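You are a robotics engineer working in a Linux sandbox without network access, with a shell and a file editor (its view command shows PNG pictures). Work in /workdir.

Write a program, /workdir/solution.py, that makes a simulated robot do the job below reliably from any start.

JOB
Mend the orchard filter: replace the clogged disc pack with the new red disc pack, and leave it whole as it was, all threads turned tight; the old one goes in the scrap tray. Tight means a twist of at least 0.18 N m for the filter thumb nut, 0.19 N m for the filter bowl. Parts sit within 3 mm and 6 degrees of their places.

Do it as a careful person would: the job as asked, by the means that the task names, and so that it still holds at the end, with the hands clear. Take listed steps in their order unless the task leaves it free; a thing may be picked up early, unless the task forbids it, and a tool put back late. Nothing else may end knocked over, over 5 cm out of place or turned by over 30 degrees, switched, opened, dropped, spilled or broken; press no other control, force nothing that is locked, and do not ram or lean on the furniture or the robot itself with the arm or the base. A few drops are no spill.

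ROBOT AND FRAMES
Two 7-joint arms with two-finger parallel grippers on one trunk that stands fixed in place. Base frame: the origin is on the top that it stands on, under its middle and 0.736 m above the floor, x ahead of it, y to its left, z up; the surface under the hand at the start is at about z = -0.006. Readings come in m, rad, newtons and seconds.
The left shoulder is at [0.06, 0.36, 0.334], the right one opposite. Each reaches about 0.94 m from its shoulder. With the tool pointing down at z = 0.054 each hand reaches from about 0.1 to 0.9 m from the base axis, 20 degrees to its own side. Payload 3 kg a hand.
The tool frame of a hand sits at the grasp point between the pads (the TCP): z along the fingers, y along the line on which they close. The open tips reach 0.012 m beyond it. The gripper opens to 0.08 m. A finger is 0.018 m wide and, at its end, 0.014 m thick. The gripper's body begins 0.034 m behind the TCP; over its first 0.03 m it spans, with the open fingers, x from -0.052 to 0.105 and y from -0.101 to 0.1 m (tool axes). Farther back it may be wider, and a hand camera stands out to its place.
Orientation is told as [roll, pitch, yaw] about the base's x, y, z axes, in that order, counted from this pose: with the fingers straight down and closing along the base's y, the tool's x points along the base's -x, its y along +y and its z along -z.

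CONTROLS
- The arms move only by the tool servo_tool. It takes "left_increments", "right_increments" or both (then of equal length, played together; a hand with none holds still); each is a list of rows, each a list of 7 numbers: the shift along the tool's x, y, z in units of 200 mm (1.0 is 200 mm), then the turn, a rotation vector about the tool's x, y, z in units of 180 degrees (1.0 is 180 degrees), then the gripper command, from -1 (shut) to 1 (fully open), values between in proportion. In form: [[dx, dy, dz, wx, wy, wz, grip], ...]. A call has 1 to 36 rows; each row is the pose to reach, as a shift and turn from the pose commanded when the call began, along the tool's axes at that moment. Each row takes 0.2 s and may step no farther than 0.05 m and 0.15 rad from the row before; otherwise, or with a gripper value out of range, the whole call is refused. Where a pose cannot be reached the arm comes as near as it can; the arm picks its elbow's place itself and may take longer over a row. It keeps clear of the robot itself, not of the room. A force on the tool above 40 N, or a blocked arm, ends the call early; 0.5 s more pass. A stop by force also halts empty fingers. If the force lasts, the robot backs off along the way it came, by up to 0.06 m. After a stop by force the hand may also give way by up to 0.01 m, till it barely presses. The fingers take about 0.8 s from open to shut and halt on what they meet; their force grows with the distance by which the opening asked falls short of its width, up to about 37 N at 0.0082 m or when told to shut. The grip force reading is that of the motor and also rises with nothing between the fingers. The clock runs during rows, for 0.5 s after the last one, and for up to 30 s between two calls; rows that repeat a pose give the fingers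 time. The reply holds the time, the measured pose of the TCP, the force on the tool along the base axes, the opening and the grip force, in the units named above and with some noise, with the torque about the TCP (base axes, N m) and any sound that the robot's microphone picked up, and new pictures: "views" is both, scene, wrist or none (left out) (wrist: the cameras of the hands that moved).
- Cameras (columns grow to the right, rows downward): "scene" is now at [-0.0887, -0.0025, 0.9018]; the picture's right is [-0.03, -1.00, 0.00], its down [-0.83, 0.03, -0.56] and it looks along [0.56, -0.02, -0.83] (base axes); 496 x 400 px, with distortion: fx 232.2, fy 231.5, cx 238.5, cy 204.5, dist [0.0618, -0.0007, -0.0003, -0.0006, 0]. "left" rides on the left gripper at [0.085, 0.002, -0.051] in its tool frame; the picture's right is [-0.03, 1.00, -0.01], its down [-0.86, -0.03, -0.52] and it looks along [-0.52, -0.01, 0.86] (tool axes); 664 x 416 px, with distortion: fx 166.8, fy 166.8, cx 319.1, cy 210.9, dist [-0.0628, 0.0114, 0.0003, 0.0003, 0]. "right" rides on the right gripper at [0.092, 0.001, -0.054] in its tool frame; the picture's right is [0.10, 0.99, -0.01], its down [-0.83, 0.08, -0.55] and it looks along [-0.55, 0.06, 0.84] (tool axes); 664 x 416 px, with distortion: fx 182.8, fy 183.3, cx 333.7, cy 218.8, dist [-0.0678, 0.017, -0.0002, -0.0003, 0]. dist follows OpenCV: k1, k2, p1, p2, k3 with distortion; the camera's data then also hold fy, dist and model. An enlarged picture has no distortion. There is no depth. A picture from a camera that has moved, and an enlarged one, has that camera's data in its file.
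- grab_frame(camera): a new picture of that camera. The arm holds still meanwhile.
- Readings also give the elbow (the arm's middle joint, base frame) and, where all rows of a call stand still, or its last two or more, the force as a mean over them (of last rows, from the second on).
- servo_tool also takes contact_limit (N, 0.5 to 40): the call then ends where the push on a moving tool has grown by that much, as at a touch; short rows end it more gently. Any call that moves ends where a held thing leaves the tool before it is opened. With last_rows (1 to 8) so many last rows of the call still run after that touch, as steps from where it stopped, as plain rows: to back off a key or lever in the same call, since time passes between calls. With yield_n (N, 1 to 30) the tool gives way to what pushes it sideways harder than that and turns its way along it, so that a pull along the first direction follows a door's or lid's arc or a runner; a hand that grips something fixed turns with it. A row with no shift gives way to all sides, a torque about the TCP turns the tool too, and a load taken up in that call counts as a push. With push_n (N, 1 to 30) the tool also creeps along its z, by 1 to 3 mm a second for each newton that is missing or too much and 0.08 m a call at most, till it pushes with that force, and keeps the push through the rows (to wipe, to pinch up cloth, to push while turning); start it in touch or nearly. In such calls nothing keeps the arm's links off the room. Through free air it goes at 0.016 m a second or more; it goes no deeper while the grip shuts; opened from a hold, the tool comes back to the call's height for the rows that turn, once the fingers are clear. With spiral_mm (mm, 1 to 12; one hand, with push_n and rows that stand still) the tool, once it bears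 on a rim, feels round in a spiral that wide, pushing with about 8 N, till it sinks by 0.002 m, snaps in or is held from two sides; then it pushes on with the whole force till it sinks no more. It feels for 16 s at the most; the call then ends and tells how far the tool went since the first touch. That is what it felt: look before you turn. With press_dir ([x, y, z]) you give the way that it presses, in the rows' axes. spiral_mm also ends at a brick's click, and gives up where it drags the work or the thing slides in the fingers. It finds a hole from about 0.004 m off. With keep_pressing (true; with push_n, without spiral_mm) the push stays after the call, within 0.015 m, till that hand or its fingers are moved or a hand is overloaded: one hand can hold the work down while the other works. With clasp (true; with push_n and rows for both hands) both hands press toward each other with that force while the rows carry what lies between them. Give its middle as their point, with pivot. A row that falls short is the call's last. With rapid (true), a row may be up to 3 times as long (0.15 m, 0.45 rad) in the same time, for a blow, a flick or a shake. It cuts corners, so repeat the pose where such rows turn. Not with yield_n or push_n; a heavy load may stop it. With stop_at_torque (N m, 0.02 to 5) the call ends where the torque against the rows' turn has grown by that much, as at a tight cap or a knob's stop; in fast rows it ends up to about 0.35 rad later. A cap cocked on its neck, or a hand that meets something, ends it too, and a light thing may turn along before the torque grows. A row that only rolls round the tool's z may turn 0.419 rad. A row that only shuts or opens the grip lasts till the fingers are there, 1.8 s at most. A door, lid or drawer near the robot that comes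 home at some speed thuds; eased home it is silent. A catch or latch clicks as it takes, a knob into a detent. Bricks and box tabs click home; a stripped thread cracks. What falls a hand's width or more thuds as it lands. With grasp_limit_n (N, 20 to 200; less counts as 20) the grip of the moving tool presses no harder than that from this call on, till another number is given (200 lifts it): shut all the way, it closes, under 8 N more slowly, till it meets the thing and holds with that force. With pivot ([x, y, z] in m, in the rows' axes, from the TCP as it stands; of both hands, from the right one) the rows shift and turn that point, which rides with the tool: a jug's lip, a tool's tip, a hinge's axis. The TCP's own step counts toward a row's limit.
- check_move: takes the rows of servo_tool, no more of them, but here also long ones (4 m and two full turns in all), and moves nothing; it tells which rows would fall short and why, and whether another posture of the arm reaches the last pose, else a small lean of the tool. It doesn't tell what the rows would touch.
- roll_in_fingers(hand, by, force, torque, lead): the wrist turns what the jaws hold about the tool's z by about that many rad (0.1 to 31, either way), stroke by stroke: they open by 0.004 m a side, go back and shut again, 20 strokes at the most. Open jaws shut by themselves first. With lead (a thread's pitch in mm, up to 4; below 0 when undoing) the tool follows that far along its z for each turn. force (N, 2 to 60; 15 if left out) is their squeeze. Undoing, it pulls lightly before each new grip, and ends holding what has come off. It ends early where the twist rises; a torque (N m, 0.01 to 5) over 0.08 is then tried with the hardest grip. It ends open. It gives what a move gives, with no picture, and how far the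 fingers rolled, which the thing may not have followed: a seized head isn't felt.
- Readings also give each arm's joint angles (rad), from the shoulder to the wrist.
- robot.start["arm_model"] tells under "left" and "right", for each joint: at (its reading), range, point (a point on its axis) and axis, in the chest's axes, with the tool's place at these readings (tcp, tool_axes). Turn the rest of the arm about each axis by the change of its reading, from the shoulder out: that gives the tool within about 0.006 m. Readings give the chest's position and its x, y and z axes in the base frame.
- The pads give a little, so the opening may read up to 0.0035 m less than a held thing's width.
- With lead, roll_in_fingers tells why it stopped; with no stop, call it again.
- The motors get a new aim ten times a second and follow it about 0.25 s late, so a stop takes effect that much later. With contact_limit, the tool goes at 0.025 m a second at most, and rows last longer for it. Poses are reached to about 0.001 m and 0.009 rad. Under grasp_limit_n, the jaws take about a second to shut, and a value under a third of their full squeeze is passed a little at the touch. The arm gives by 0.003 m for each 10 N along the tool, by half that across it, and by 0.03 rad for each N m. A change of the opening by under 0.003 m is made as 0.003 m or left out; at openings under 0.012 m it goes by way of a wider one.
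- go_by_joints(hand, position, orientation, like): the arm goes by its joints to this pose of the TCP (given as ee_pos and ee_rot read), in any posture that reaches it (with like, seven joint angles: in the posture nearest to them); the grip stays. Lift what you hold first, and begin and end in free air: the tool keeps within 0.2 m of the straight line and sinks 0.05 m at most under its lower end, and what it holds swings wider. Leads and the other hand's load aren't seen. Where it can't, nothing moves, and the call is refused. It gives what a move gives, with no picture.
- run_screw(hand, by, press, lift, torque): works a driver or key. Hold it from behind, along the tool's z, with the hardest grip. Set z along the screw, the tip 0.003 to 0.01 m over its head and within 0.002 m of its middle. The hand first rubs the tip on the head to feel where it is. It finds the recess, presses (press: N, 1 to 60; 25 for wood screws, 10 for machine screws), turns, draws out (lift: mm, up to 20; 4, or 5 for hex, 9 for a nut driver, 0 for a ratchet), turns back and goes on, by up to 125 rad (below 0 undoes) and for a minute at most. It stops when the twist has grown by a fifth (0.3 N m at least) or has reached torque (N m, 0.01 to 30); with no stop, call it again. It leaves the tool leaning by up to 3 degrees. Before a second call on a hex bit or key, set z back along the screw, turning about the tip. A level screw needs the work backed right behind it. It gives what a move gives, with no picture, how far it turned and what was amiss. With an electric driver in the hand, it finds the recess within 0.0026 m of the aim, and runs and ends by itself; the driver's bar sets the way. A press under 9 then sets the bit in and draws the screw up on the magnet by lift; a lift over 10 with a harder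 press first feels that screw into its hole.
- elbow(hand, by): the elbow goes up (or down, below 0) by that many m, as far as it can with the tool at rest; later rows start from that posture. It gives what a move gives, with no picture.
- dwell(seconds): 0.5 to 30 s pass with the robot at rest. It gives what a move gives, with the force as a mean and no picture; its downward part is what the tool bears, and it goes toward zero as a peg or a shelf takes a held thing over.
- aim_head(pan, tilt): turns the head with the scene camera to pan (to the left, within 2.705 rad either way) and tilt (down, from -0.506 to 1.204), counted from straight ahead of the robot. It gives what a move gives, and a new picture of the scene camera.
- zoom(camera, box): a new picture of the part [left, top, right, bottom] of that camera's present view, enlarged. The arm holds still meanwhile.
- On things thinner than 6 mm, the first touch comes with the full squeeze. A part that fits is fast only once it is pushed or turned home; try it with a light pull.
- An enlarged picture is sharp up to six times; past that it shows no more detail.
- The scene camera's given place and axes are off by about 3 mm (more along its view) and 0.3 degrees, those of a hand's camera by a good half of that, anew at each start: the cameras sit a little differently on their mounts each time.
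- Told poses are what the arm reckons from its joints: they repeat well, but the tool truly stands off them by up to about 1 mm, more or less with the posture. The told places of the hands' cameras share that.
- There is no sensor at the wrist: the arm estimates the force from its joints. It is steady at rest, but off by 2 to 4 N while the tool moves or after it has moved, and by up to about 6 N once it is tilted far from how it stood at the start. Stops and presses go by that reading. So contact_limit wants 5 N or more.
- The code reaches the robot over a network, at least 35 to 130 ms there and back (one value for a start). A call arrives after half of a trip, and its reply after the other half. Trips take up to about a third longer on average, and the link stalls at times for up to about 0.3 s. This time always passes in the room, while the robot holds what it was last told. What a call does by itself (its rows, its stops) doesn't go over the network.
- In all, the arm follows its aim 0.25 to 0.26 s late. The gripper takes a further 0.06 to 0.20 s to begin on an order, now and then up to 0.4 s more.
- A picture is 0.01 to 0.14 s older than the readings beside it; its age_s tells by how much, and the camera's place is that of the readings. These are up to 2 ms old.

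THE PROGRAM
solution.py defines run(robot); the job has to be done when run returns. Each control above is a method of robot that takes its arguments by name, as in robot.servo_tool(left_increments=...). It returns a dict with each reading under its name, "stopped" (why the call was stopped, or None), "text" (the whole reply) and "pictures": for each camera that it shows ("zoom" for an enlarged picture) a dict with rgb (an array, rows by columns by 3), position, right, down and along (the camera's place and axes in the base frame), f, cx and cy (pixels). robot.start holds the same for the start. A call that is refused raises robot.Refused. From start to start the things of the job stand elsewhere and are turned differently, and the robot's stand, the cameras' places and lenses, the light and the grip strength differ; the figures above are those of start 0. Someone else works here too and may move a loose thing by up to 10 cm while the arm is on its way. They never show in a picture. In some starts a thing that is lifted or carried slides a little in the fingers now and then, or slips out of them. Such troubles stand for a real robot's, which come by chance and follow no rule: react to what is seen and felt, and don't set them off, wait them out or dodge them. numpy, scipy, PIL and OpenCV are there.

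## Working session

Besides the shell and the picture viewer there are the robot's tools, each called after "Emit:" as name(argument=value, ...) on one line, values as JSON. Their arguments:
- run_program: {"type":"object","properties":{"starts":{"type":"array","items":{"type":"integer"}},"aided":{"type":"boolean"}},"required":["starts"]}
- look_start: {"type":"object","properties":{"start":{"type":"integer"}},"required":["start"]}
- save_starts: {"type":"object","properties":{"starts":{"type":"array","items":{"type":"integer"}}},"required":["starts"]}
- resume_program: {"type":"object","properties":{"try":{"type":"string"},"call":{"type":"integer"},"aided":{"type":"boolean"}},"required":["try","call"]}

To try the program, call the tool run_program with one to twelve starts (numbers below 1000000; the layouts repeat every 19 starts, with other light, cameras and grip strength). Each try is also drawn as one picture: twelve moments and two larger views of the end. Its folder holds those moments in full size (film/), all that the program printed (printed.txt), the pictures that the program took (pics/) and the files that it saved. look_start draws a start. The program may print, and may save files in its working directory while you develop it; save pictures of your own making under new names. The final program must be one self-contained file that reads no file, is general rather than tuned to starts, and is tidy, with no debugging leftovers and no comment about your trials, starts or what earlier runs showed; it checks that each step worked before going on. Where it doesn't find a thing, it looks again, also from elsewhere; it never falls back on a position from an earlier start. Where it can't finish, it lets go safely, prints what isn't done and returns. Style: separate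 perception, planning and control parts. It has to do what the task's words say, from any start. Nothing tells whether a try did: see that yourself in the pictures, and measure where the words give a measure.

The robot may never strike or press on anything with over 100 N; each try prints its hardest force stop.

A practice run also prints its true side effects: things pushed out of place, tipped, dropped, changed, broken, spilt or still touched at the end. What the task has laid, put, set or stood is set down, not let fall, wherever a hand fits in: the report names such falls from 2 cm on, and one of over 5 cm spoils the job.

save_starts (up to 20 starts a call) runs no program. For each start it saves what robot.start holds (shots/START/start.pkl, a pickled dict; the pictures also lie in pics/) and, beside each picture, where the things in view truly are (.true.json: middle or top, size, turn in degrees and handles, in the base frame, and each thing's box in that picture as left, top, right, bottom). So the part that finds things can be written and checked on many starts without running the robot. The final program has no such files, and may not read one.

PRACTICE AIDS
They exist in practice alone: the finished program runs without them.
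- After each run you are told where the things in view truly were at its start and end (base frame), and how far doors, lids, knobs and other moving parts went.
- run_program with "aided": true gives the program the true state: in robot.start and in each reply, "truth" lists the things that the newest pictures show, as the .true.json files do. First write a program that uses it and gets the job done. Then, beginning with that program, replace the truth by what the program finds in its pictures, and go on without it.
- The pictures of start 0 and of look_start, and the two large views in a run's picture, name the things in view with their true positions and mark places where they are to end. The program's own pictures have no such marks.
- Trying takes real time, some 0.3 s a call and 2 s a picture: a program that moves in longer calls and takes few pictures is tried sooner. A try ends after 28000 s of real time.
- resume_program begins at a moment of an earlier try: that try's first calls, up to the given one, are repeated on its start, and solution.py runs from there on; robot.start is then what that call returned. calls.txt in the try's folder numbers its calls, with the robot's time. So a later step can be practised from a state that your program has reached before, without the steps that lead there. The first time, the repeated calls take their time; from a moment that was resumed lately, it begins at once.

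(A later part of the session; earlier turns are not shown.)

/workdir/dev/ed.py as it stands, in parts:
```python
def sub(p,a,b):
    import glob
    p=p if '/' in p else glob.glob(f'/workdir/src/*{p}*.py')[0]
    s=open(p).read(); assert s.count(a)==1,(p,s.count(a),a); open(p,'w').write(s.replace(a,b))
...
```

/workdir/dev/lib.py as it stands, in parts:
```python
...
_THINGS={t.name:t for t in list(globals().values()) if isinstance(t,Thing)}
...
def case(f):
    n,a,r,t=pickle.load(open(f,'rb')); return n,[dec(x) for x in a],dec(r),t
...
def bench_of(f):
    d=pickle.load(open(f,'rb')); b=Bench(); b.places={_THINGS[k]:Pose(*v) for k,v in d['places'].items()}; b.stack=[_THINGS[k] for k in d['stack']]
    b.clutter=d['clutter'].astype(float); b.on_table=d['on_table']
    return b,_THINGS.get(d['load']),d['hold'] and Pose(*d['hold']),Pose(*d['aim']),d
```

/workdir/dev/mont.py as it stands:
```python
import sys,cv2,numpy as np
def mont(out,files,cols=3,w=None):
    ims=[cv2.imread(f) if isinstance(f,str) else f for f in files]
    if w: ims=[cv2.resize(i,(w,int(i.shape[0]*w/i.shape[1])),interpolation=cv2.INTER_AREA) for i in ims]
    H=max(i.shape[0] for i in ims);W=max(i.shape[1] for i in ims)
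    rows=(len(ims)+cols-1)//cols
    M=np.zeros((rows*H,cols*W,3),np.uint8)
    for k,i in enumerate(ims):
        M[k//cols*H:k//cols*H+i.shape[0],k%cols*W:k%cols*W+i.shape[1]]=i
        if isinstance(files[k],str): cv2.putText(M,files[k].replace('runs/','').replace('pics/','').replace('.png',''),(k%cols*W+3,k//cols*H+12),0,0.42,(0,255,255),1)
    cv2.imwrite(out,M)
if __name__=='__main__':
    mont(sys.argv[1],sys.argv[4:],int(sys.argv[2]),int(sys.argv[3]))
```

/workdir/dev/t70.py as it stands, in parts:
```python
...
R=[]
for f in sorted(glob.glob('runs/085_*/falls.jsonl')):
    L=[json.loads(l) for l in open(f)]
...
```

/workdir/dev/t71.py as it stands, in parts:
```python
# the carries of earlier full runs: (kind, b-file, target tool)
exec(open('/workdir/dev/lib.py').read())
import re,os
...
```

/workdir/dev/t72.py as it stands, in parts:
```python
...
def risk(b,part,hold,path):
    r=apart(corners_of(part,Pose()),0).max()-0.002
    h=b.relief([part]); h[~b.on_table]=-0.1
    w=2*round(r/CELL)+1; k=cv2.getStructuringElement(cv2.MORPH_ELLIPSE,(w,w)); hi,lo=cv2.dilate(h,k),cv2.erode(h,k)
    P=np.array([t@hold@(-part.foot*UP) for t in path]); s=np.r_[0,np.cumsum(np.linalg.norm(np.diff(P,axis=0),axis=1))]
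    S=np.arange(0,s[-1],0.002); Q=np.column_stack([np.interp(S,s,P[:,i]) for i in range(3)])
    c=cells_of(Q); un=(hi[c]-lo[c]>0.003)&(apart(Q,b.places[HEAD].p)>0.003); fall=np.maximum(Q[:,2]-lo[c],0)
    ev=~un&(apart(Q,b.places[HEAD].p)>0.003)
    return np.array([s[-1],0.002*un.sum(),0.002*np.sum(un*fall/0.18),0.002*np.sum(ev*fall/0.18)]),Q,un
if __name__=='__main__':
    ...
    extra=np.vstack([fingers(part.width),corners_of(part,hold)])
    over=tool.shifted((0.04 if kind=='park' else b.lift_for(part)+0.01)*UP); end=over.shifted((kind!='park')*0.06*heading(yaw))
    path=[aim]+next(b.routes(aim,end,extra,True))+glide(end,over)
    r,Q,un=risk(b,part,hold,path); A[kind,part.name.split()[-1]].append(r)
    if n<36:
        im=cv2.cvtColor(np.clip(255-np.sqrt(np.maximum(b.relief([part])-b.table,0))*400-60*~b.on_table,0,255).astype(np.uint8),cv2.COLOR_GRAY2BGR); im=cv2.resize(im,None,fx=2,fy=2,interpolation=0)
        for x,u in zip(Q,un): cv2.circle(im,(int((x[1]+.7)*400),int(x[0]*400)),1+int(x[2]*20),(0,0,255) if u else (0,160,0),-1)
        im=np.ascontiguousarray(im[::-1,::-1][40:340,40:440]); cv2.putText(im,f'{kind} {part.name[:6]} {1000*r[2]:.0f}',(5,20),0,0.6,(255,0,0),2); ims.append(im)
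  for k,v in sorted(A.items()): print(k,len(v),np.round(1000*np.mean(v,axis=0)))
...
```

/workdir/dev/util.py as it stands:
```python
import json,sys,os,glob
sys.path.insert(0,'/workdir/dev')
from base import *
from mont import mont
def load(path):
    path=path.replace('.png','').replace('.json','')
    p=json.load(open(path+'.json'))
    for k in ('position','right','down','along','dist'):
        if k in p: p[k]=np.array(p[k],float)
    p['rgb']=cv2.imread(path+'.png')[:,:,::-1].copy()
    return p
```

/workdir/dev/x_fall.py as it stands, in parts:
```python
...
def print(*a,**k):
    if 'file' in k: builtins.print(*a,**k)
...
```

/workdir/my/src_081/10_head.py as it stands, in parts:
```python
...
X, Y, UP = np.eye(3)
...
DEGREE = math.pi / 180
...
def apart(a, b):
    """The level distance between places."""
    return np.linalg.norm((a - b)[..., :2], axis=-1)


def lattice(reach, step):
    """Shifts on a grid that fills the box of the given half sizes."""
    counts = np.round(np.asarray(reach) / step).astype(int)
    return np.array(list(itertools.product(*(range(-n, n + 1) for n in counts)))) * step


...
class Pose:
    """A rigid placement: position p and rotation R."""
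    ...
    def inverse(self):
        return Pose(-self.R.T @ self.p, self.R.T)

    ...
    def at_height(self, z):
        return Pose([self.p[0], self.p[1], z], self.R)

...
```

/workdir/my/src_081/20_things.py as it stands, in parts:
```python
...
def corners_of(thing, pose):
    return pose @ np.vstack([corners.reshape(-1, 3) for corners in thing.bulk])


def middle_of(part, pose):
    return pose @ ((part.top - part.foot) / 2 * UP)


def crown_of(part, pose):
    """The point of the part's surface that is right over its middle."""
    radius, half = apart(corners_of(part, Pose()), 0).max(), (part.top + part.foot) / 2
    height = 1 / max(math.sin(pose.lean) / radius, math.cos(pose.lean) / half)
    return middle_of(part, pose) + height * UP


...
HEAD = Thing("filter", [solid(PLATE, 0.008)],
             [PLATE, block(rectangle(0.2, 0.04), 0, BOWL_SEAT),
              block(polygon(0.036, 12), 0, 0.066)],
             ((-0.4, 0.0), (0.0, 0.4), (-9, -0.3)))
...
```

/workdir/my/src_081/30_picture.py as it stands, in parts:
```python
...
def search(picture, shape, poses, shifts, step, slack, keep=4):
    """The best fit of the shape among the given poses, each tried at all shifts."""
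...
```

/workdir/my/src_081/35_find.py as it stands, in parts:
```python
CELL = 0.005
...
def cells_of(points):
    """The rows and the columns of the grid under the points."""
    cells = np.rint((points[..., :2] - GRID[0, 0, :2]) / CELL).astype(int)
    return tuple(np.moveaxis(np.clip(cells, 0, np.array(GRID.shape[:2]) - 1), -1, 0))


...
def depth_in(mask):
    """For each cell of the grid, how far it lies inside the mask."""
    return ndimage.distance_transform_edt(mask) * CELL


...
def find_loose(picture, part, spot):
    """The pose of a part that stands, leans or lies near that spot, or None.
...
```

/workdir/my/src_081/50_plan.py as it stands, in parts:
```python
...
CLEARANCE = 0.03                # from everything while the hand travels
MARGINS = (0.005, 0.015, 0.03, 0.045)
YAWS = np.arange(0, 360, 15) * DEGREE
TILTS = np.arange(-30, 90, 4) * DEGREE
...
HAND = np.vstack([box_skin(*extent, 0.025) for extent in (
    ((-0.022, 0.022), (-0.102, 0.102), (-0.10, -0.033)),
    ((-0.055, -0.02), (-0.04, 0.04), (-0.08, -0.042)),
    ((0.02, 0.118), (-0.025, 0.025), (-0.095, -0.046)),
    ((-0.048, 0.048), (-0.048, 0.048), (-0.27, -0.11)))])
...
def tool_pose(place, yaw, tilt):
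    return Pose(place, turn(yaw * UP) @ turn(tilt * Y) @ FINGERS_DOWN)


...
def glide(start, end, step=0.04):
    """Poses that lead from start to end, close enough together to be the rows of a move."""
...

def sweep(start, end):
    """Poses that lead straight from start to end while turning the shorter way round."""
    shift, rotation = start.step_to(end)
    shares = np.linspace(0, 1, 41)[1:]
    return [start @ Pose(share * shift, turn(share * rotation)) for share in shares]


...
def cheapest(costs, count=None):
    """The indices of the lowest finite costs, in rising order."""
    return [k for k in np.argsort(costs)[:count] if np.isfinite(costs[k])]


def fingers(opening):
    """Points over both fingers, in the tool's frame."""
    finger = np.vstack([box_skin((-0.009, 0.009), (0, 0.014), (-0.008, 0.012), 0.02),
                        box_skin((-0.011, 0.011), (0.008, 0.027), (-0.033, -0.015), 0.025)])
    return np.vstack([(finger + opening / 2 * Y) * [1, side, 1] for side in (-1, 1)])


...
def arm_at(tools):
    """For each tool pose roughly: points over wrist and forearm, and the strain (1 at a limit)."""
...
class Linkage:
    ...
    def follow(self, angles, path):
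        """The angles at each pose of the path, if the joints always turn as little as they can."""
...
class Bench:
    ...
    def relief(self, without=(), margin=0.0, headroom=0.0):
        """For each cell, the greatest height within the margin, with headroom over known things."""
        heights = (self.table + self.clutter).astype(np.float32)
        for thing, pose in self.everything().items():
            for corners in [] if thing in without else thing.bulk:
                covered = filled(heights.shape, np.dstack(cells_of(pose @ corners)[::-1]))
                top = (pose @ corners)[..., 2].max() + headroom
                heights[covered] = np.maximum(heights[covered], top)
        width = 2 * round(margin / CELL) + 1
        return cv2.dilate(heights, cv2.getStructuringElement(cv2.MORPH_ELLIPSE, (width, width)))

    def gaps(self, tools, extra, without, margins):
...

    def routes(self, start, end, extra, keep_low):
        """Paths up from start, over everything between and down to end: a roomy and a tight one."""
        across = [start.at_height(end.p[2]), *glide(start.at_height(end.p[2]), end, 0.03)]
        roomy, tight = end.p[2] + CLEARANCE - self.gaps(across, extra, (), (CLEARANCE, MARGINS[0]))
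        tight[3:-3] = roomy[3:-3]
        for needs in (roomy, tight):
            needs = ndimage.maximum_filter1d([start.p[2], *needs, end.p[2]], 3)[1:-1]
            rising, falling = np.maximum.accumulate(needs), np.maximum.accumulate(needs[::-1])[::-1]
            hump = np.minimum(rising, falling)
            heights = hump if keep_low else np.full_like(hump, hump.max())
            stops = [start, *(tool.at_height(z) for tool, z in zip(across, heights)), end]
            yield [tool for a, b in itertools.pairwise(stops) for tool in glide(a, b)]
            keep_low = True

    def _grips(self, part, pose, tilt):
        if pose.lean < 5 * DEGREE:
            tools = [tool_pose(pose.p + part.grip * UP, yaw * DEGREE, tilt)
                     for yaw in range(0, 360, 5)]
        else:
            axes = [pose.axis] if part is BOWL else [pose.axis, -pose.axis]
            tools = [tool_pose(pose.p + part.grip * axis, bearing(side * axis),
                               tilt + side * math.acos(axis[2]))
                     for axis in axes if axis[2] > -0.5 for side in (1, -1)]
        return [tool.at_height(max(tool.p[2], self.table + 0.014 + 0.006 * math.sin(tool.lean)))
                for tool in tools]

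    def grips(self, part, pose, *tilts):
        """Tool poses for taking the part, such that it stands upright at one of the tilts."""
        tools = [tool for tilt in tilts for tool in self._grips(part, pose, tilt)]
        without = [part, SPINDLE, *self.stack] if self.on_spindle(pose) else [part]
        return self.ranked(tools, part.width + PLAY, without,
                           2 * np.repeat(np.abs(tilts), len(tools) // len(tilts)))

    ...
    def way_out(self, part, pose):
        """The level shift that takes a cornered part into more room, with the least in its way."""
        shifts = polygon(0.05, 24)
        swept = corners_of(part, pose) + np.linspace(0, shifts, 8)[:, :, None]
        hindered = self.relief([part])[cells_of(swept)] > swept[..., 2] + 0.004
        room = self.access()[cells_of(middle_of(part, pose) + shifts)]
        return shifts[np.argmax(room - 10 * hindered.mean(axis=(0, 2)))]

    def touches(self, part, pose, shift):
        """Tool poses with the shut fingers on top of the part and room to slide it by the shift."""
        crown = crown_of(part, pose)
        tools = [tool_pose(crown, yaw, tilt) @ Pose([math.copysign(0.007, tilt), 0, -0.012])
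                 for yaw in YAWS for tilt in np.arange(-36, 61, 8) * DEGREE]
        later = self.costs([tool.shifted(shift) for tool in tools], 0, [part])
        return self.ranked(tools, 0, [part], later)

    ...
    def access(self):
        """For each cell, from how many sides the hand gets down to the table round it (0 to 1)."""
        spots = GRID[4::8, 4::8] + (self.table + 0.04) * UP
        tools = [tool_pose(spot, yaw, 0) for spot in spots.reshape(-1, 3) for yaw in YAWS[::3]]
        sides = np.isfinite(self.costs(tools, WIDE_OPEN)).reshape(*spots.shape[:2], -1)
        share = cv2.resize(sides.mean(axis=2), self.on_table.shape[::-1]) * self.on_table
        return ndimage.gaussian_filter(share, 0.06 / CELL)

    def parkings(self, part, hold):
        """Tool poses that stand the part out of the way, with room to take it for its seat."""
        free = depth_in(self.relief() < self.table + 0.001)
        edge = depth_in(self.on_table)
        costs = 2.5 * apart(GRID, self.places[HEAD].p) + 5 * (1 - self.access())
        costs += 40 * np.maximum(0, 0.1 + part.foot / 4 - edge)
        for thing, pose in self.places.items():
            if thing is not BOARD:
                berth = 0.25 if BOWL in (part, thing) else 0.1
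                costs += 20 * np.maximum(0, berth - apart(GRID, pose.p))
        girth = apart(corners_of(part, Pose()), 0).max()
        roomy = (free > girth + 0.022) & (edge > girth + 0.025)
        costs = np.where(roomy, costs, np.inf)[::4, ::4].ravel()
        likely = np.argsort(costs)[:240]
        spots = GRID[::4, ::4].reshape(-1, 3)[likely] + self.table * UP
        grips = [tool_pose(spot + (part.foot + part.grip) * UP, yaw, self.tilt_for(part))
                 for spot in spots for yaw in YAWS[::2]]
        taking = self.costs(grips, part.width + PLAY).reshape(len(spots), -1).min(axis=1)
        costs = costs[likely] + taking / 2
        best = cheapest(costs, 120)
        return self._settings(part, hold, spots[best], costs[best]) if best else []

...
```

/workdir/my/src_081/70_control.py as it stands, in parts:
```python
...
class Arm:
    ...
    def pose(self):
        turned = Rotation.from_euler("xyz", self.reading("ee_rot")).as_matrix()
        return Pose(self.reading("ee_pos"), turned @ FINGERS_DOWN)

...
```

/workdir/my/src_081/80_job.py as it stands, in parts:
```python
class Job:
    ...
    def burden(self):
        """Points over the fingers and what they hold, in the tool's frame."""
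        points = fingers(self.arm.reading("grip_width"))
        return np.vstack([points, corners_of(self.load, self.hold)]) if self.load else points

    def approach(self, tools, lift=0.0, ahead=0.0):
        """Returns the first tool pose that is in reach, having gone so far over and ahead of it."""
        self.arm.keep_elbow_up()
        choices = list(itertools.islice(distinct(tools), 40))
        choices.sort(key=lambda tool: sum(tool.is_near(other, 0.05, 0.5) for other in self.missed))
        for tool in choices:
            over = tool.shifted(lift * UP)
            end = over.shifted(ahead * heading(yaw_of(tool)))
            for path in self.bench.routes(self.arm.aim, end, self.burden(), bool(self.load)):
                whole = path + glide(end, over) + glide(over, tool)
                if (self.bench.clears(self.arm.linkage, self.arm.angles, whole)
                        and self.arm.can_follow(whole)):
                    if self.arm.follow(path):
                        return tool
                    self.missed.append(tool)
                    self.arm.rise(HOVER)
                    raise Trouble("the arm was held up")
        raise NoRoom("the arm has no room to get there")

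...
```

```bash
cd /workdir && cat dev/ed.py; python3 - <<'E'
import glob,re,collections
C=collections.Counter()
for f in sorted(glob.glob('runs/0[3-8]*/dev.log')):
    L=open(f).read().split('\n')
    for i,l in enumerate(L):
        m=re.match(r'\[\d+ \d+\] put_on (.*)',l)
        if m:
            seen=False; t=0; ok=True
            for l2 in L[i+1:i+80]:
                if 'TROUBLE' in l2: ok=False; break
                if 'find_held' in l2: seen=True
                if seen and 'TOUCH' in l2: t+=1
                if seen and ('   at ' in l2 or 'screw_on' in l2): break
            if ok: C[m[1].split()[-1],t]+=1
print(C)
E
python3 - <<'E'
exec(open('/workdir/dev/ed.py').read())
between('plan','    def routes(self','    def _grips(self','''    def hazards(self, part):
        """For each cell, how bad it is for the part to fall there.

        On an edge it would tumble, and the less access there is, the more likely out of reach.
        """
        heights = np.where(self.on_table, self.relief([part]), np.float32(self.table - 0.1))
        uneven = cv2.morphologyEx(heights, cv2.MORPH_GRADIENT, disc(radius_of(part))) > 0.003
        return (0.15 + ndimage.uniform_filter(1.0 * uneven, 3)) * (1.5 - self.access())

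    def waypoint(self, part, start, end):
        """The tool pose by way of which a part is carried with the least hazard.

        The hand does all its turning on the safer of the two legs.
        """
        corners = (start.p + end.p) / 2 + lattice((0.3, 0.3, 0), 0.015)
        ends = np.array([start.p, end.p])[:, None]
        means = self.hazards(part)[cells_of(np.linspace(ends, corners, 40))].mean(axis=0)
        best = np.argmin(np.sum(means * apart(ends, corners), axis=0) + 0.05 * means.min(axis=0))
        return Pose(corners[best], end.R if means[0, best] < means[1, best] else start.R)

    def routes(self, start, end, extra, load):
        """Paths up from start, over everything between and down to end, the roomier ones first.

        A load is kept low, and over even ground if that can be.
        """
        for between in ([self.waypoint(load, start, end)], []) if load else ([],):
            level = [tool.at_height(end.p[2]) for tool in (start, *between, end)]
            across = [level[0], *glide_through(level, 0.03)]
            gaps = self.gaps(across, extra, (), (CLEARANCE, MARGINS[0]))
            roomy, tight = end.p[2] + CLEARANCE - gaps
            tight[3:-3] = roomy[3:-3]
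            for needs, keep_low in ((roomy, load), (tight, True)):
                needs = ndimage.maximum_filter1d([start.p[2], *needs, end.p[2]], 3)[1:-1]
                rising, falling = (np.maximum.accumulate(needs[::way])[::way] for way in (1, -1))
                hump = np.minimum(rising, falling)
                heights = hump if keep_low else np.full_like(hump, hump.max())
                yield glide_through([start, *map(Pose.at_height, across, heights), end])

''')
sub('plan','''def sweep(start, end):''','''def glide_through(stops, step=0.04):
    return [tool for a, b in itertools.pairwise(stops) for tool in glide(a, b, step)]


def sweep(start, end):''')
sub('plan','''        width = 2 * round(margin / CELL) + 1
        return cv2.dilate(heights, cv2.getStructuringElement(cv2.MORPH_ELLIPSE, (width, width)))
''','''        return cv2.dilate(heights, disc(margin))
''')
sub('plan','''def fingers(opening):''','''def disc(radius):
    """A round mask of cells."""
    width = 2 * round(radius / CELL) + 1
    return cv2.getStructuringElement(cv2.MORPH_ELLIPSE, (width, width))


def fingers(opening):''')
sub('plan','''        girth = apart(corners_of(part, Pose()), 0).max()
        roomy = (free > girth + 0.022) & (edge > girth + 0.025)''','''        roomy = (free > radius_of(part) + 0.022) & (edge > radius_of(part) + 0.025)''')
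sub('things','''def middle_of(part, pose):''','''def radius_of(part):
    return apart(corners_of(part, Pose()), 0).max()


def middle_of(part, pose):''')
sub('things','''    radius, half = apart(corners_of(part, Pose()), 0).max(), (part.top + part.foot) / 2
    height = 1 / max(math.sin(pose.lean) / radius, math.cos(pose.lean) / half)''','''    half = (part.top + part.foot) / 2
    height = 1 / max(math.sin(pose.lean) / radius_of(part), math.cos(pose.lean) / half)''')
sub('job','self.burden(), bool(self.load)):','self.burden(), self.load):')
E
sed -i "s/end=over.shifted((kind!='park')\*0.06\*heading(yaw))/end=over/; s/b.routes(aim,end,extra,True)/b.routes(aim,end,extra,part)/; s/if n<36:/if n>=300:/" dev/t72.py; time python3 dev/t72.py
```

```text
def sub(p,a,b):
    import glob
    p=p if '/' in p else glob.glob(f'/workdir/src/*{p}*.py')[0]
    s=open(p).read(); assert s.count(a)==1,(p,s.count(a),a); open(p,'w').write(s.replace(a,b))
def between(p,a,b,new):
    import glob
    p=p if '/' in p else glob.glob(f'/workdir/src/*{p}*.py')[0]
    s=open(p).read(); assert s.count(a)==1,(p,a); i=s.index(a); j=s.index(b,i+1); open(p,'w').write(s[:i]+new+s[j:])
Counter({('pack', 1): 232, ('nut', 2): 74, ('collar', 1): 73, ('bowl', 2): 73, ('pack', 0): 3, ('collar', 0): 2, ('bowl', 0): 2, ('nut', 0): 1})
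('park', 'bowl') 38 [541. 123. 115. 162.]
('park', 'collar') 35 [400. 100.  90. 175.]
('park', 'nut') 35 [348.  81.  71. 159.]
('park', 'pack') 72 [439. 100.  90. 227.]
('put_on', 'bowl') 34 [544. 124. 117. 170.]
('put_on', 'collar') 35 [382. 101.  95. 168.]
('put_on', 'nut') 35 [311.  93.  80. 126.]
('put_on', 'pack') 107 [389. 122. 107. 184.]
real	1m54.974s
user	1m48.008s
sys	0m7.096s
```

View /workdir/my/m.png

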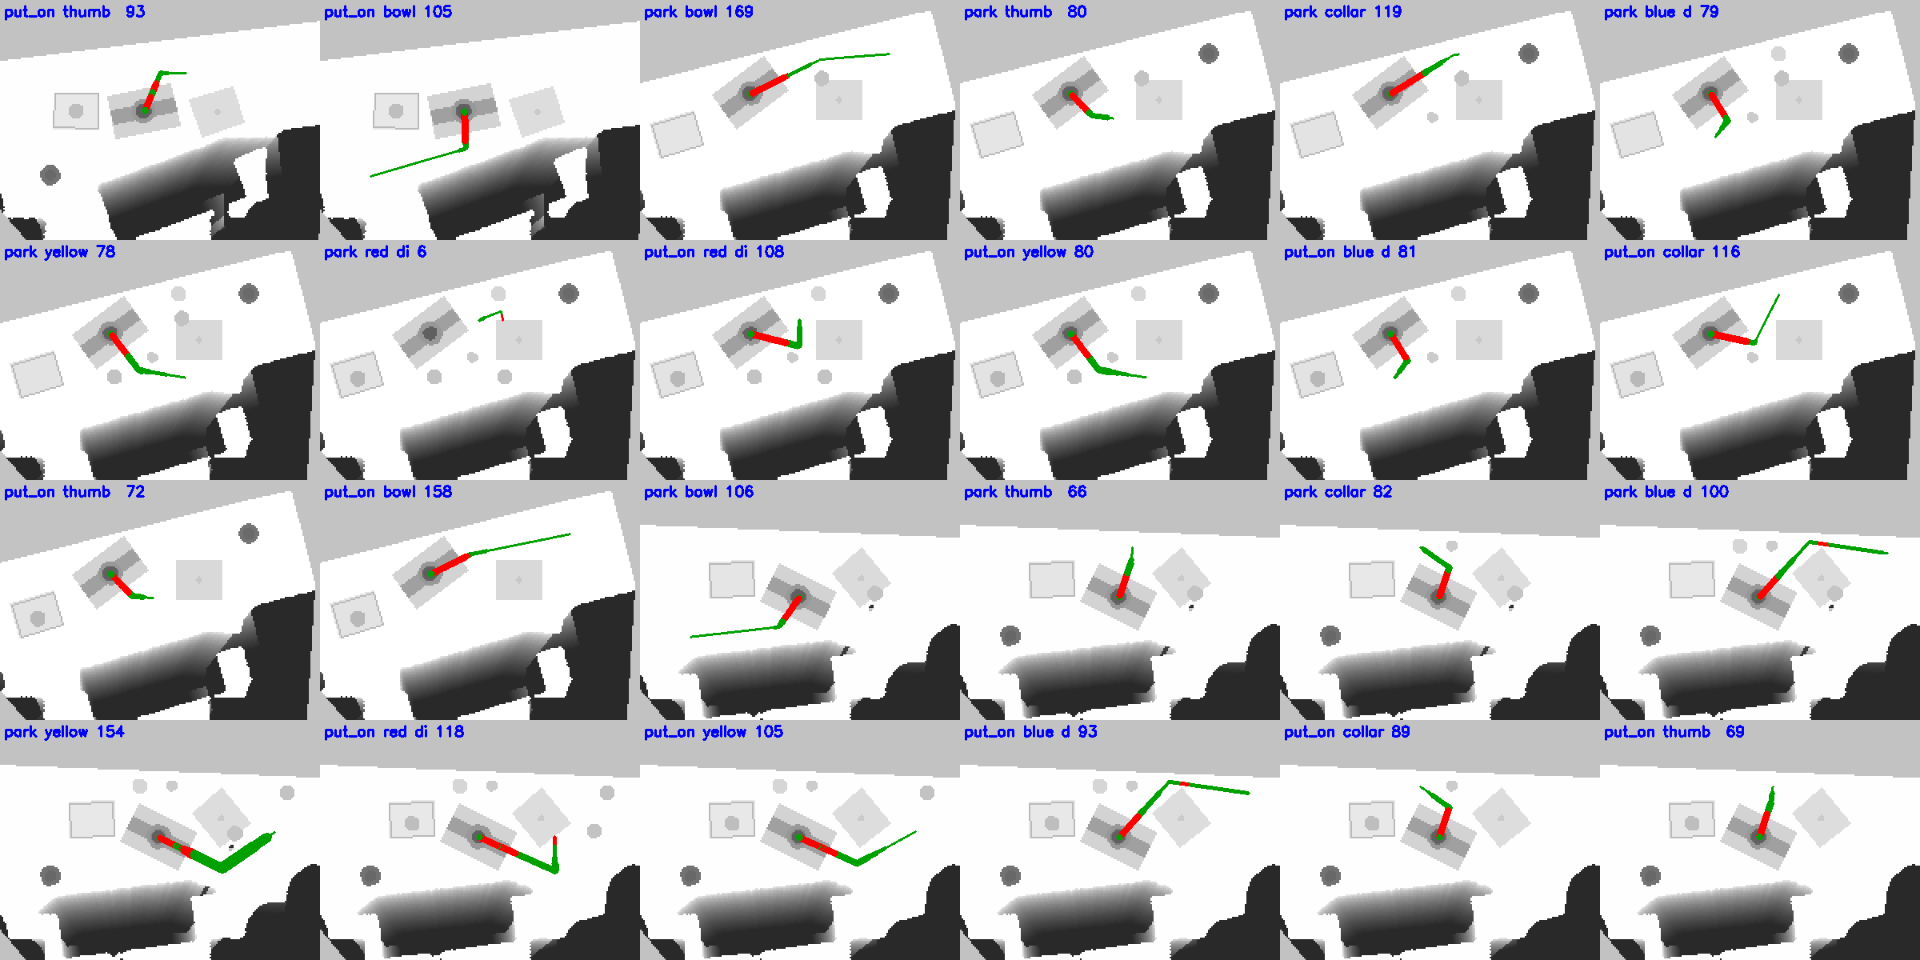

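```bash
cd /workdir && python3 - <<'E'
exec(open('/workdir/dev/ed.py').read())
between('plan','    def hazards(self','    def _grips(self','''    def hazards(self, part):
        """For each cell, how bad a fall of the part would be there.

        On uneven ground it would tumble away, and the less access there is, the more likely to
        where the hand can't follow.
        """
        steps = cv2.morphologyEx(self.relief([part]), cv2.MORPH_GRADIENT, disc(radius_of(part)))
        brink = np.clip(1.5 - depth_in(self.on_table) / (0.04 + part.foot / 2), 0, None)
        tumbling = ndimage.uniform_filter(1.0 * (steps > 0.003), 3) + brink
        return (0.15 + tumbling) * (1.5 - self.access())

    def _route(self, stops, extra, keep_low=True, tight=False):
        """A path up from the first stop, past the others over everything, and down to the last."""
        start, end = stops[0], stops[-1]
        level = [tool.at_height(end.p[2]) for tool in stops]
        across = [level[0], *glide_through(level, 0.03)]
        gaps = self.gaps(across, extra, (), [MARGINS[0], CLEARANCE] if tight else [CLEARANCE])
        gaps[0, 3:-3] = gaps[-1, 3:-3]
        needs = [start.p[2], *(end.p[2] + CLEARANCE - gaps[0]), end.p[2]]
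        needs = ndimage.maximum_filter1d(needs, 3)[1:-1]
        hump = np.minimum(np.maximum.accumulate(needs), np.maximum.accumulate(needs[::-1])[::-1])
        heights = hump if keep_low else np.full_like(hump, hump.max())
        return glide_through([start, *map(Pose.at_height, across, heights), end])

    def _carriage(self, part, start, end, extra):
        """A path of two legs that keeps the part low and over even ground as far as can be.

        The hand does its turning on the safer leg.
        """
        def hazard(path):
            feet = np.array([tool.p for tool in path]) - (self.table + part.foot) * UP
            return hazards[cells_of(feet)] @ feet[:, 2]

        hazards = self.hazards(part)
        ends = np.array([start.p, end.p])[:, None]
        corners = ends.mean(axis=0) + lattice((0.3, 0.3, 0), 0.025)
        means = hazards[cells_of(np.linspace(ends, corners, 40))].mean(axis=0)
        waypoints = [Pose(corners[k], end.R if means[0, k] < means[1, k] else start.R)
                     for k in cheapest(np.sum(means * apart(ends, corners), axis=0), 30)]
        return min((self._route([start, waypoint, end], extra) for waypoint in waypoints),
                   key=hazard)

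    def routes(self, start, end, extra, load):
        """Paths from start to end: one made for the load, if any, then a roomy and a tight one."""
        if load:
            yield self._carriage(load, start, end, extra)
        yield self._route([start, end], extra, keep_low=bool(load))
        yield self._route([start, end], extra, tight=True)

''')
E
sed -i "s/    return np.array(\[s\[-1\],/    return np.array([len(path)\/1000,P[:,2].max(),s[-1],/; s/1000\*r\[2\]/1000*r[4]/" dev/t72.py; time python3 dev/t72.py; python3 - <<'E'
import glob,re
for f in sorted(glob.glob('/workdir/runs/0[3-8]*/dev.log')):
    L=open(f).read().split('\n')
    for i,l in enumerate(L):
        m=re.match(r'\[\d+ \d+\] put_on (.*)',l)
        if m:
            seen=False; t=0; ok=True; K=[]
            for l2 in L[i+1:i+80]:
                if 'TROUBLE' in l2: ok=False; break
                if 'find_held' in l2: seen=True
                if seen: K.append(l2[:75])
                if seen and 'TOUCH' in l2: t+=1
                if seen and ('   at ' in l2 or 'screw_on' in l2): break
            if ok and not t: print(f[14:-8],m[1],K[:2])
E
```

```text
('park', 'bowl') 38 [ 35. 181. 533. 159. 123. 161.]
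('park', 'collar') 35 [ 23. 180. 402. 105.  90. 177.]
('park', 'nut') 35 [ 33. 184. 386.  84.  70. 157.]
('park', 'pack') 72 [ 22. 179. 429. 115.  98. 194.]
('put_on', 'bowl') 34 [ 25. 185. 518. 161. 131. 151.]
('put_on', 'collar') 35 [ 23. 189. 391. 108.  98. 168.]
('put_on', 'nut') 35 [ 23. 199. 357.  87.  76. 155.]
('put_on', 'pack') 107 [ 22. 184. 389. 126. 107. 171.]
036_start106 collar ['[334 515]    find_held collar [0.94] hold [0.2 0.  9.2] tilt 0.3 (was [0.2 ', '[343 529]    PRED wrist 1 mid 1 elbow 2 q6 -0.01']
042_start203 bowl ['[645 917]    find_held bowl [0.78] hold [-0.5  0.   5.7] tilt -0.1 (was [-0', '[646 918]     servo_tool hardest press of base, trunk or arm so far: 39 N z']
042_start205 red disc pack ['[228 367]    find_held red disc pack [0.85] hold [-4.8 -0.1  6.3] tilt 43.1', '[229 368]     servo_tool hardest press of base, trunk or arm so far: 44 N z']
042_start205 yellow disc pack ['[268 415]    find_held yellow disc pack [0.84] hold [-6.  -0.1  5.8] tilt 4', '[269 416]     servo_tool hardest press of base, trunk or arm so far: 44 N z']
042_start205 blue disc pack ['[336 499]    find_held blue disc pack [0.69] hold [-0.2 -0.   7.8] tilt 0.2', '[337 500]     servo_tool hardest press of base, trunk or arm so far: 44 N z']
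042_start205 collar ['[400 578]    find_held collar [0.76] hold [-0.7  0.   9.5] tilt 0.1 (was [-', '[401 580]     servo_tool hardest press of base, trunk or arm so far: 44 N z']
042_start205 thumb nut ['[488 697]    find_held thumb nut [0.95] hold [0.4 0.  7.3] tilt 0.1 (was [0', '[489 699]     servo_tool hardest press of base, trunk or arm so far: 44 N z']
042_start205 bowl ['[614 893]    find_held bowl [0.86] hold [ 0.8 -0.   5.6] tilt 0.1 (was [0.6', '[615 895]     servo_tool hardest press of base, trunk or arm so far: 44 N z']
real	2m30.321s
user	2m21.514s
sys	0m8.911s
```

View /workdir/my/m.png

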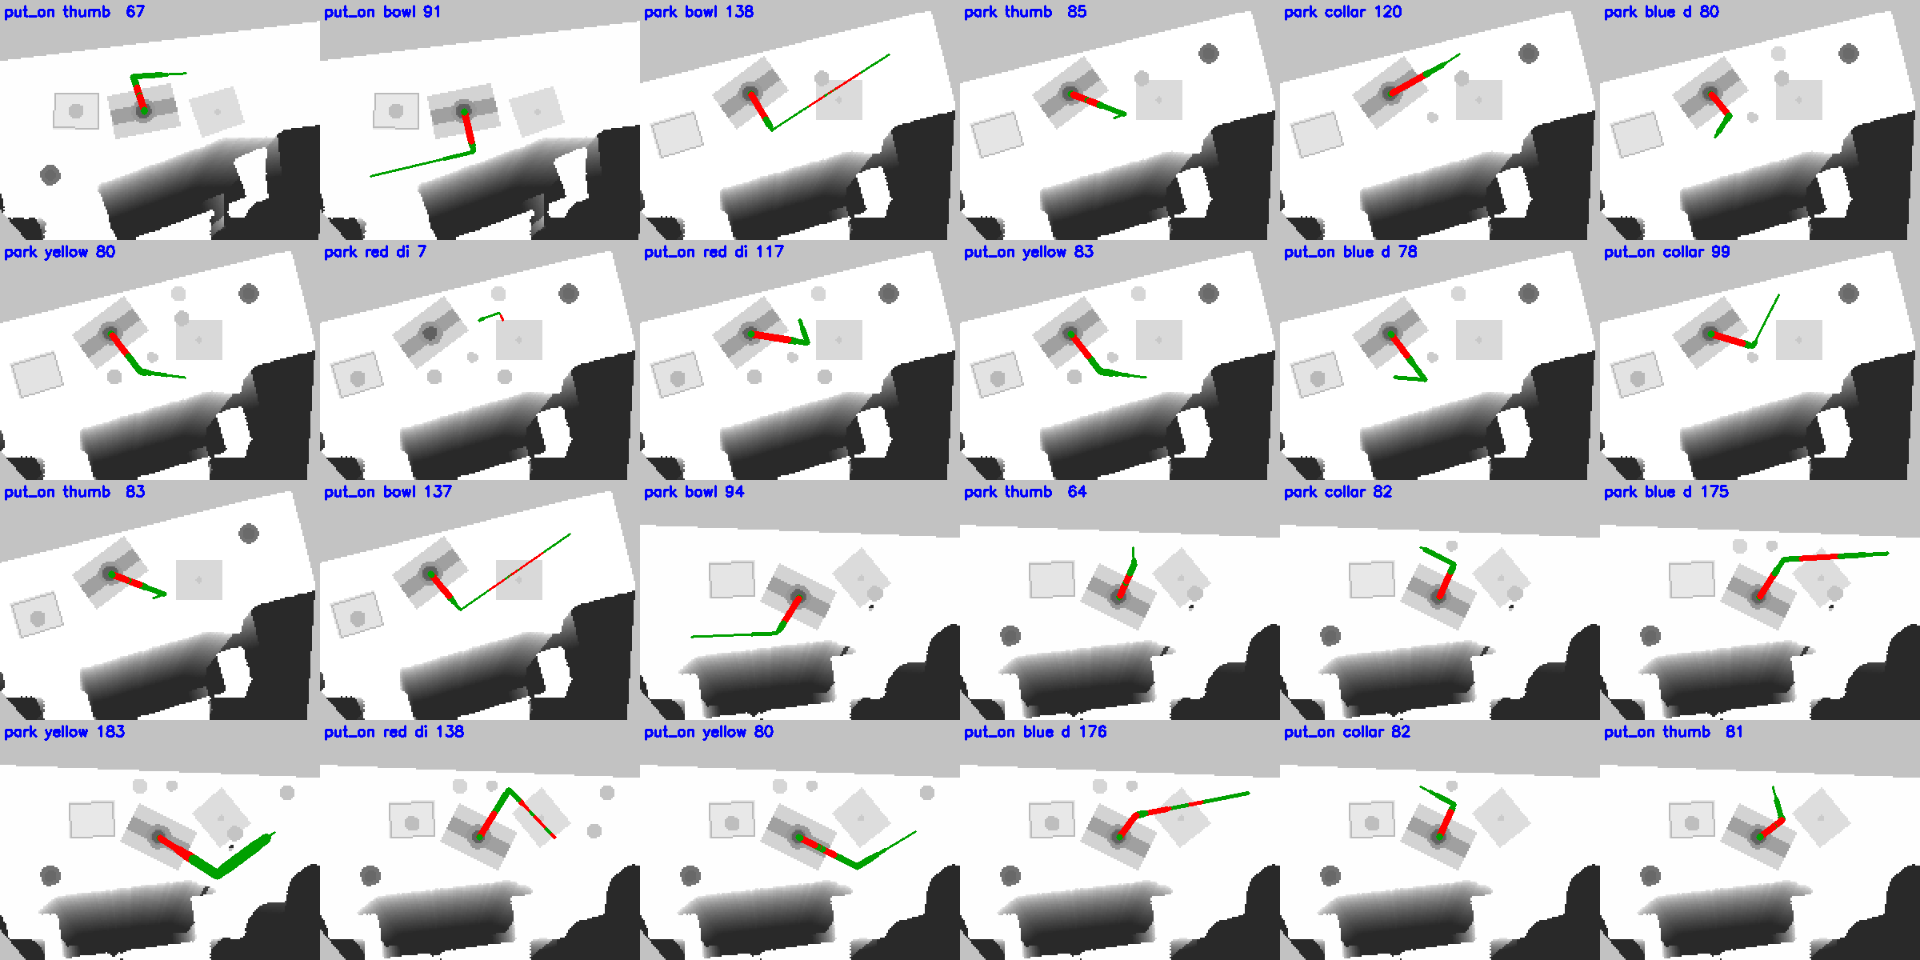

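```bash
cd /workdir && grep -A3 "^\[334 515\]" runs/036_start106/dev.log | cut -c1-140; sed -n 335,344p runs/036_start106/calls.txt | tr '\n' ';'; echo; for x in "6001 222" "6002 329" "6004 291" "6005 298"; do set -- $x; echo "== $1"; awk -v n=$2 '{k=substr($1,2)+0} k<=n&&/FELL/{buf=""} k<=n{buf=buf $0 "\n"} END{print buf}' runs/085_start$1/dev.log | grep -v "PRED\|NEAR\|elbow\|find_loose.*\n" | awk '/UNCLEAR/{u++;next} /check:/{c++;next} {if(u+c)print "      unclear",u,"short",c; u=0;c=0; print}' | cut -c1-125 | head -11; done
```

```text
[334 515]    find_held collar [0.94] hold [0.2 0.  9.2] tilt 0.3 (was [0.2 0.  9.2] 0.2) ERR [ 0.4 -0.7 -0.4] lean 0.6/0 0.1s
[343 529]    PRED wrist 1 mid 1 elbow 2 q6 -0.01
[343 529]    at [556.  53. 139.] yaw 45 tilt 0 gaps [115. 115. 115. 115.] q [ 0.7  0.5  0.   1.8 -0.   0.9 -0.1]
[345 530]    find_upright collar [0.98] off [-0.2  0.2  0. ] lean 0.0 ERR [ 0.1 -0.8 -0.4] lean 0.0/0 0.1s
335 516.9 s servo_tool;336 517.8 s servo_tool;337 518.6 s servo_tool;338 521.6 s servo_tool;339 523.0 s servo_tool;340 524.2 s servo_tool;341 525.0 s servo_tool;342 525.1 s check_move;343 528.7 s servo_tool;344 529.6 s servo_tool;
== 6001
[157 277] FELL blue disc pack [ 0.3 -0.1  0. ] 0
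[157 277] pick_up blue disc pack
[161 285]    at [371. -47. 184.] yaw 30 tilt 30 gaps [127. 127. 127. 127.] q [ 0.7  0.3 -0.   2.   0.1  1.3  0.1]
[163 286] TROUBLE the arm has no room to get there
[163 286] TROUBLE the arm has no room to get there
[165 293]    at [315. -24. 259.] yaw 105 tilt 30 gaps [170. 150. 150.  50.] q [ 0.9 -0.1  0.2  2.3 -0.4  1.3 -0.6]
[169 298]    at [372. -47. 184.] yaw 30 tilt 30 gaps [127. 127. 127. 127.] q [ 0.7  0.3 -0.   2.   0.1  1.3  0.1]
[171 298] TROUBLE the arm has no room to get there
[171 298] TROUBLE the arm has no room to get there
[171 298] TROUBLE the blue disc pack is not to be found within reach
[175 308] survey
== 6002
[254 448] FELL blue disc pack None None
[258 456]    at [438. -34. 121.] yaw 15 tilt 0 gaps [98. 98. 98. 80.] q [-1.  -0.6  1.7  2.3  0.8  0.9 -0.1]
[260 457]    find_upright blue disc pack [0.37] NONE 0.1s
[260 457] pick_up blue disc pack
[264 464]    at [382.  -9. 191.] yaw 105 tilt 30 gaps [123. 109.  74.  39.] q [-1.3 -0.4  2.3  2.1 -0.1  1.1 -0.8]
[266 465]    find_loose blue disc pack [0.29, 0.5] NONE 2.2s
[269 470]    at [370. -14. 250.] yaw 120 tilt 30 gaps [111. 111. 103.  68.] q [-1.3  0.   2.3  2.3 -0.5  1.2 -0.8]
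[274 476]    at [386. -53. 174.] yaw 30 tilt 30 gaps [127. 127. 127. 127.] q [-1.7 -0.5  2.3  2.   0.4  1.4 -0.1]
[277 481] TROUBLE the arm has no room to get there
[278 483] TROUBLE the arm has no room to get there
[278 483] TROUBLE the blue disc pack is not to be found within reach
== 6004
[226 390] FELL blue disc pack [ 0.4 -0.1  0. ] 0
[226 390] pick_up blue disc pack
[230 398]    at [395. -50. 162.] yaw 75 tilt 30 gaps [118.  98.  63.  33.] q [ 0.3  0.4  0.6  2.  -0.4  1.3 -0.2]
[232 399] TROUBLE the arm has no room to get there
[232 399] TROUBLE the arm has no room to get there
[234 405]    at [369. -50. 254.] yaw 105 tilt 30 gaps [103.  83.  53.  18.] q [ 0.3 -0.   0.7  2.3 -0.4  1.2 -0.7]
[238 408]    at [396. -50. 162.] yaw 75 tilt 30 gaps [118.  98.  63.  33.] q [ 0.3  0.4  0.6  2.  -0.4  1.3 -0.2]
[240 409] TROUBLE the arm has no room to get there
[240 409] TROUBLE the arm has no room to get there
[240 409] TROUBLE the blue disc pack is not to be found within reach
[244 420] survey
== 6005
[228 362] FELL yellow disc pack None None
[232 370]    at [490. -37. 109.] yaw 120 tilt 42 gaps [47. 47. 37. 37.] q [ 0.7  0.3  0.1  2.1 -0.8  1.2 -0.8]
[234 371]    find_upright yellow disc pack [0.51] NONE 0.1s
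[234 371] pick_up yellow disc pack
[237 374]    at [426.  -4. 129.] yaw 135 tilt 30 gaps [ 58.  44.  14. -21.] q [ 0.8  0.3  0.2  2.2 -0.8  0.9 -0.8]
[239 374]    find_loose yellow disc pack [0.2, 0.56] NONE 2.2s
[241 379]    at [437.   4. 260.] yaw 120 tilt 30 gaps [185. 165. 150. 150.] q [ 0.7  0.1  0.2  2.1 -0.6  1.2 -0.9]
[245 384]    at [355.  14. 168.] yaw 60 tilt 30 gaps [123. 103.  68.  33.] q [ 0.7  0.4  0.2  1.9 -0.1  1.4 -0. ]
[247 384] TROUBLE the arm has no room to get there
[247 384] TROUBLE the arm has no room to get there
[247 384] TROUBLE the yellow disc pack is not to be found within reachgrep: warning: stray \ before n
grep: warning: stray \ before n
grep: warning: stray \ before n
grep: warning: stray \ before n
```

```bash
cd /workdir && cat > dev/t74.py <<'E'
exec(open('/workdir/dev/lib.py').read())
import re,os
ims=[]; CASES=[]
for d in sorted(glob.glob('runs/085_*')):
    L=open(d+'/dev.log').read().split('\n'); first=None
    for i,l in enumerate(L):
        if 'FELL' in l: first=None
        if 'TROUBLE the arm has no room' in l and first is None: first=int(l[1:].split()[0])
        m=re.search('GAVE UP (.*?) the ',l)
        if m and first: CASES.append((f'{d}/b{first:03d}.pkl',m[1]))
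pickle.dump(CASES,open('my/stuck.pkl','wb'))
for f,name in CASES:
    b,_,_,aim,dd=bench_of(f); part=_THINGS[name]
    if part not in b.places:
        n=int(f[-7:-4]); g=[x for x in sorted(glob.glob(f[:-8]+'f*find_loose.pkl')) if int(x.split('/')[-1][1:].split('_')[0])<=n][-1]; b.places[part]=case(g)[2]
    pose=b.places[part]
    if pose is None: continue
    sh=b.way_out(part,pose); crown=crown_of(part,pose)
    tools=[tool_pose(crown,yaw,tilt)@Pose([math.copysign(0.007,tilt),0,-0.012]) for yaw in YAWS for tilt in np.arange(-36,61,8)*DEGREE]
    rel=b.relief([part],0.005); ok=lambda P: np.min(P[...,2]-rel[cells_of(P)],axis=1)>0
    H=ok(np.array([t@np.vstack([HAND,fingers(0)]) for t in tools])); sk,st=arm_at(tools); A=ok(sk)
    print(f[14:],name[:6],np.round(1000*(b.places[HEAD].inverse()@pose.p)),'grips',len(b.grips(part,pose,*TILTS)),'touches',len(b.touches(part,pose,sh)),'| hand',H.sum(),'+arm',(H&A).sum(),'+strain',(H&A&(st<1.15)).sum())
    im=cv2.cvtColor(np.clip(255-np.sqrt(np.maximum(b.relief([part])-b.table,0))*400-60*~b.on_table,0,255).astype(np.uint8),cv2.COLOR_GRAY2BGR); im=cv2.resize(im,None,fx=2,fy=2,interpolation=0)
    P=lambda x:(int((x[1]+.7)*400),int(x[0]*400)); cv2.circle(im,P(pose.p),8,(0,0,255),-1); cv2.line(im,P(pose.p),P(pose.p+sh),(0,160,0),2)
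    im=np.ascontiguousarray(im[::-1,::-1][80:380,40:440]); cv2.putText(im,f[14:]+name[:6],(5,20),0,0.6,(255,0,0),2); ims.append(im)
ims+=[0*ims[0]]*15
cv2.imwrite('my/m.png',cv2.resize(np.vstack([np.hstack(ims[i:i+5]) for i in range(0,15,5)]),None,fx=.85,fy=.85))
E
python3 dev/t74.py
```

```text
6000/b768.pkl thumb  [-25.  57.  22.] grips 0 touches 0 | hand 20 +arm 4 +strain 3
6001/b163.pkl blue d [ 8. 99. 12.] grips 0 touches 0 | hand 3 +arm 0 +strain 0
6001/b369.pkl yellow [-31. 129.  18.] grips 0 touches 0 | hand 0 +arm 0 +strain 0
6001/b491.pkl clogge [-107.   86.   10.] grips 0 touches 0 | hand 0 +arm 0 +strain 0
6001/b686.pkl thumb  [-71.  90.   8.] grips 0 touches 0 | hand 0 +arm 0 +strain 0
6001/b836.pkl collar [-33.  97.   5.] grips 0 touches 0 | hand 0 +arm 0 +strain 0
6002/b277.pkl blue d [-31. 101.  12.] grips 0 touches 0 | hand 0 +arm 0 +strain 0
6002/b584.pkl clogge [  4. 114.  12.] grips 0 touches 0 | hand 0 +arm 0 +strain 0
6002/b731.pkl red di [34. 79. 20.] grips 0 touches 0 | hand 0 +arm 0 +strain 0
6002/b904.pkl thumb  [36. 33. 22.] grips 0 touches 0 | hand 0 +arm 0 +strain 0
6002/b1055.pkl collar [-9. 76. 14.] grips 0 touches 0 | hand 0 +arm 0 +strain 0
6003/b851.pkl thumb  [-52.  -2.  45.] grips 0 touches 16 | hand 21 +arm 21 +strain 21
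6004/b232.pkl blue d [-46.  89.  12.] grips 0 touches 0 | hand 0 +arm 0 +strain 0
6004/b477.pkl clogge [-31.  79.  33.] grips 0 touches 0 | hand 2 +arm 0 +strain 0
6004/b564.pkl red di [ 20. 189.  23.] grips 0 touches 7 | hand 8 +arm 8 +strain 8
6004/b643.pkl thumb  [24. 53. 22.] grips 0 touches 1 | hand 2 +arm 2 +strain 2
6004/b822.pkl collar [-15.  41.  47.] grips 0 touches 0 | hand 0 +arm 0 +strain 0
6005/b247.pkl yellow [106. 121.  12.] grips 0 touches 0 | hand 2 +arm 1 +strain 1
6005/b342.pkl clogge [ 68. 158.  19.] grips 0 touches 0 | hand 8 +arm 8 +strain 8
6005/b536.pkl thumb  [ 45. 116.   7.] grips 0 touches 0 | hand 0 +arm 0 +strain 0
```

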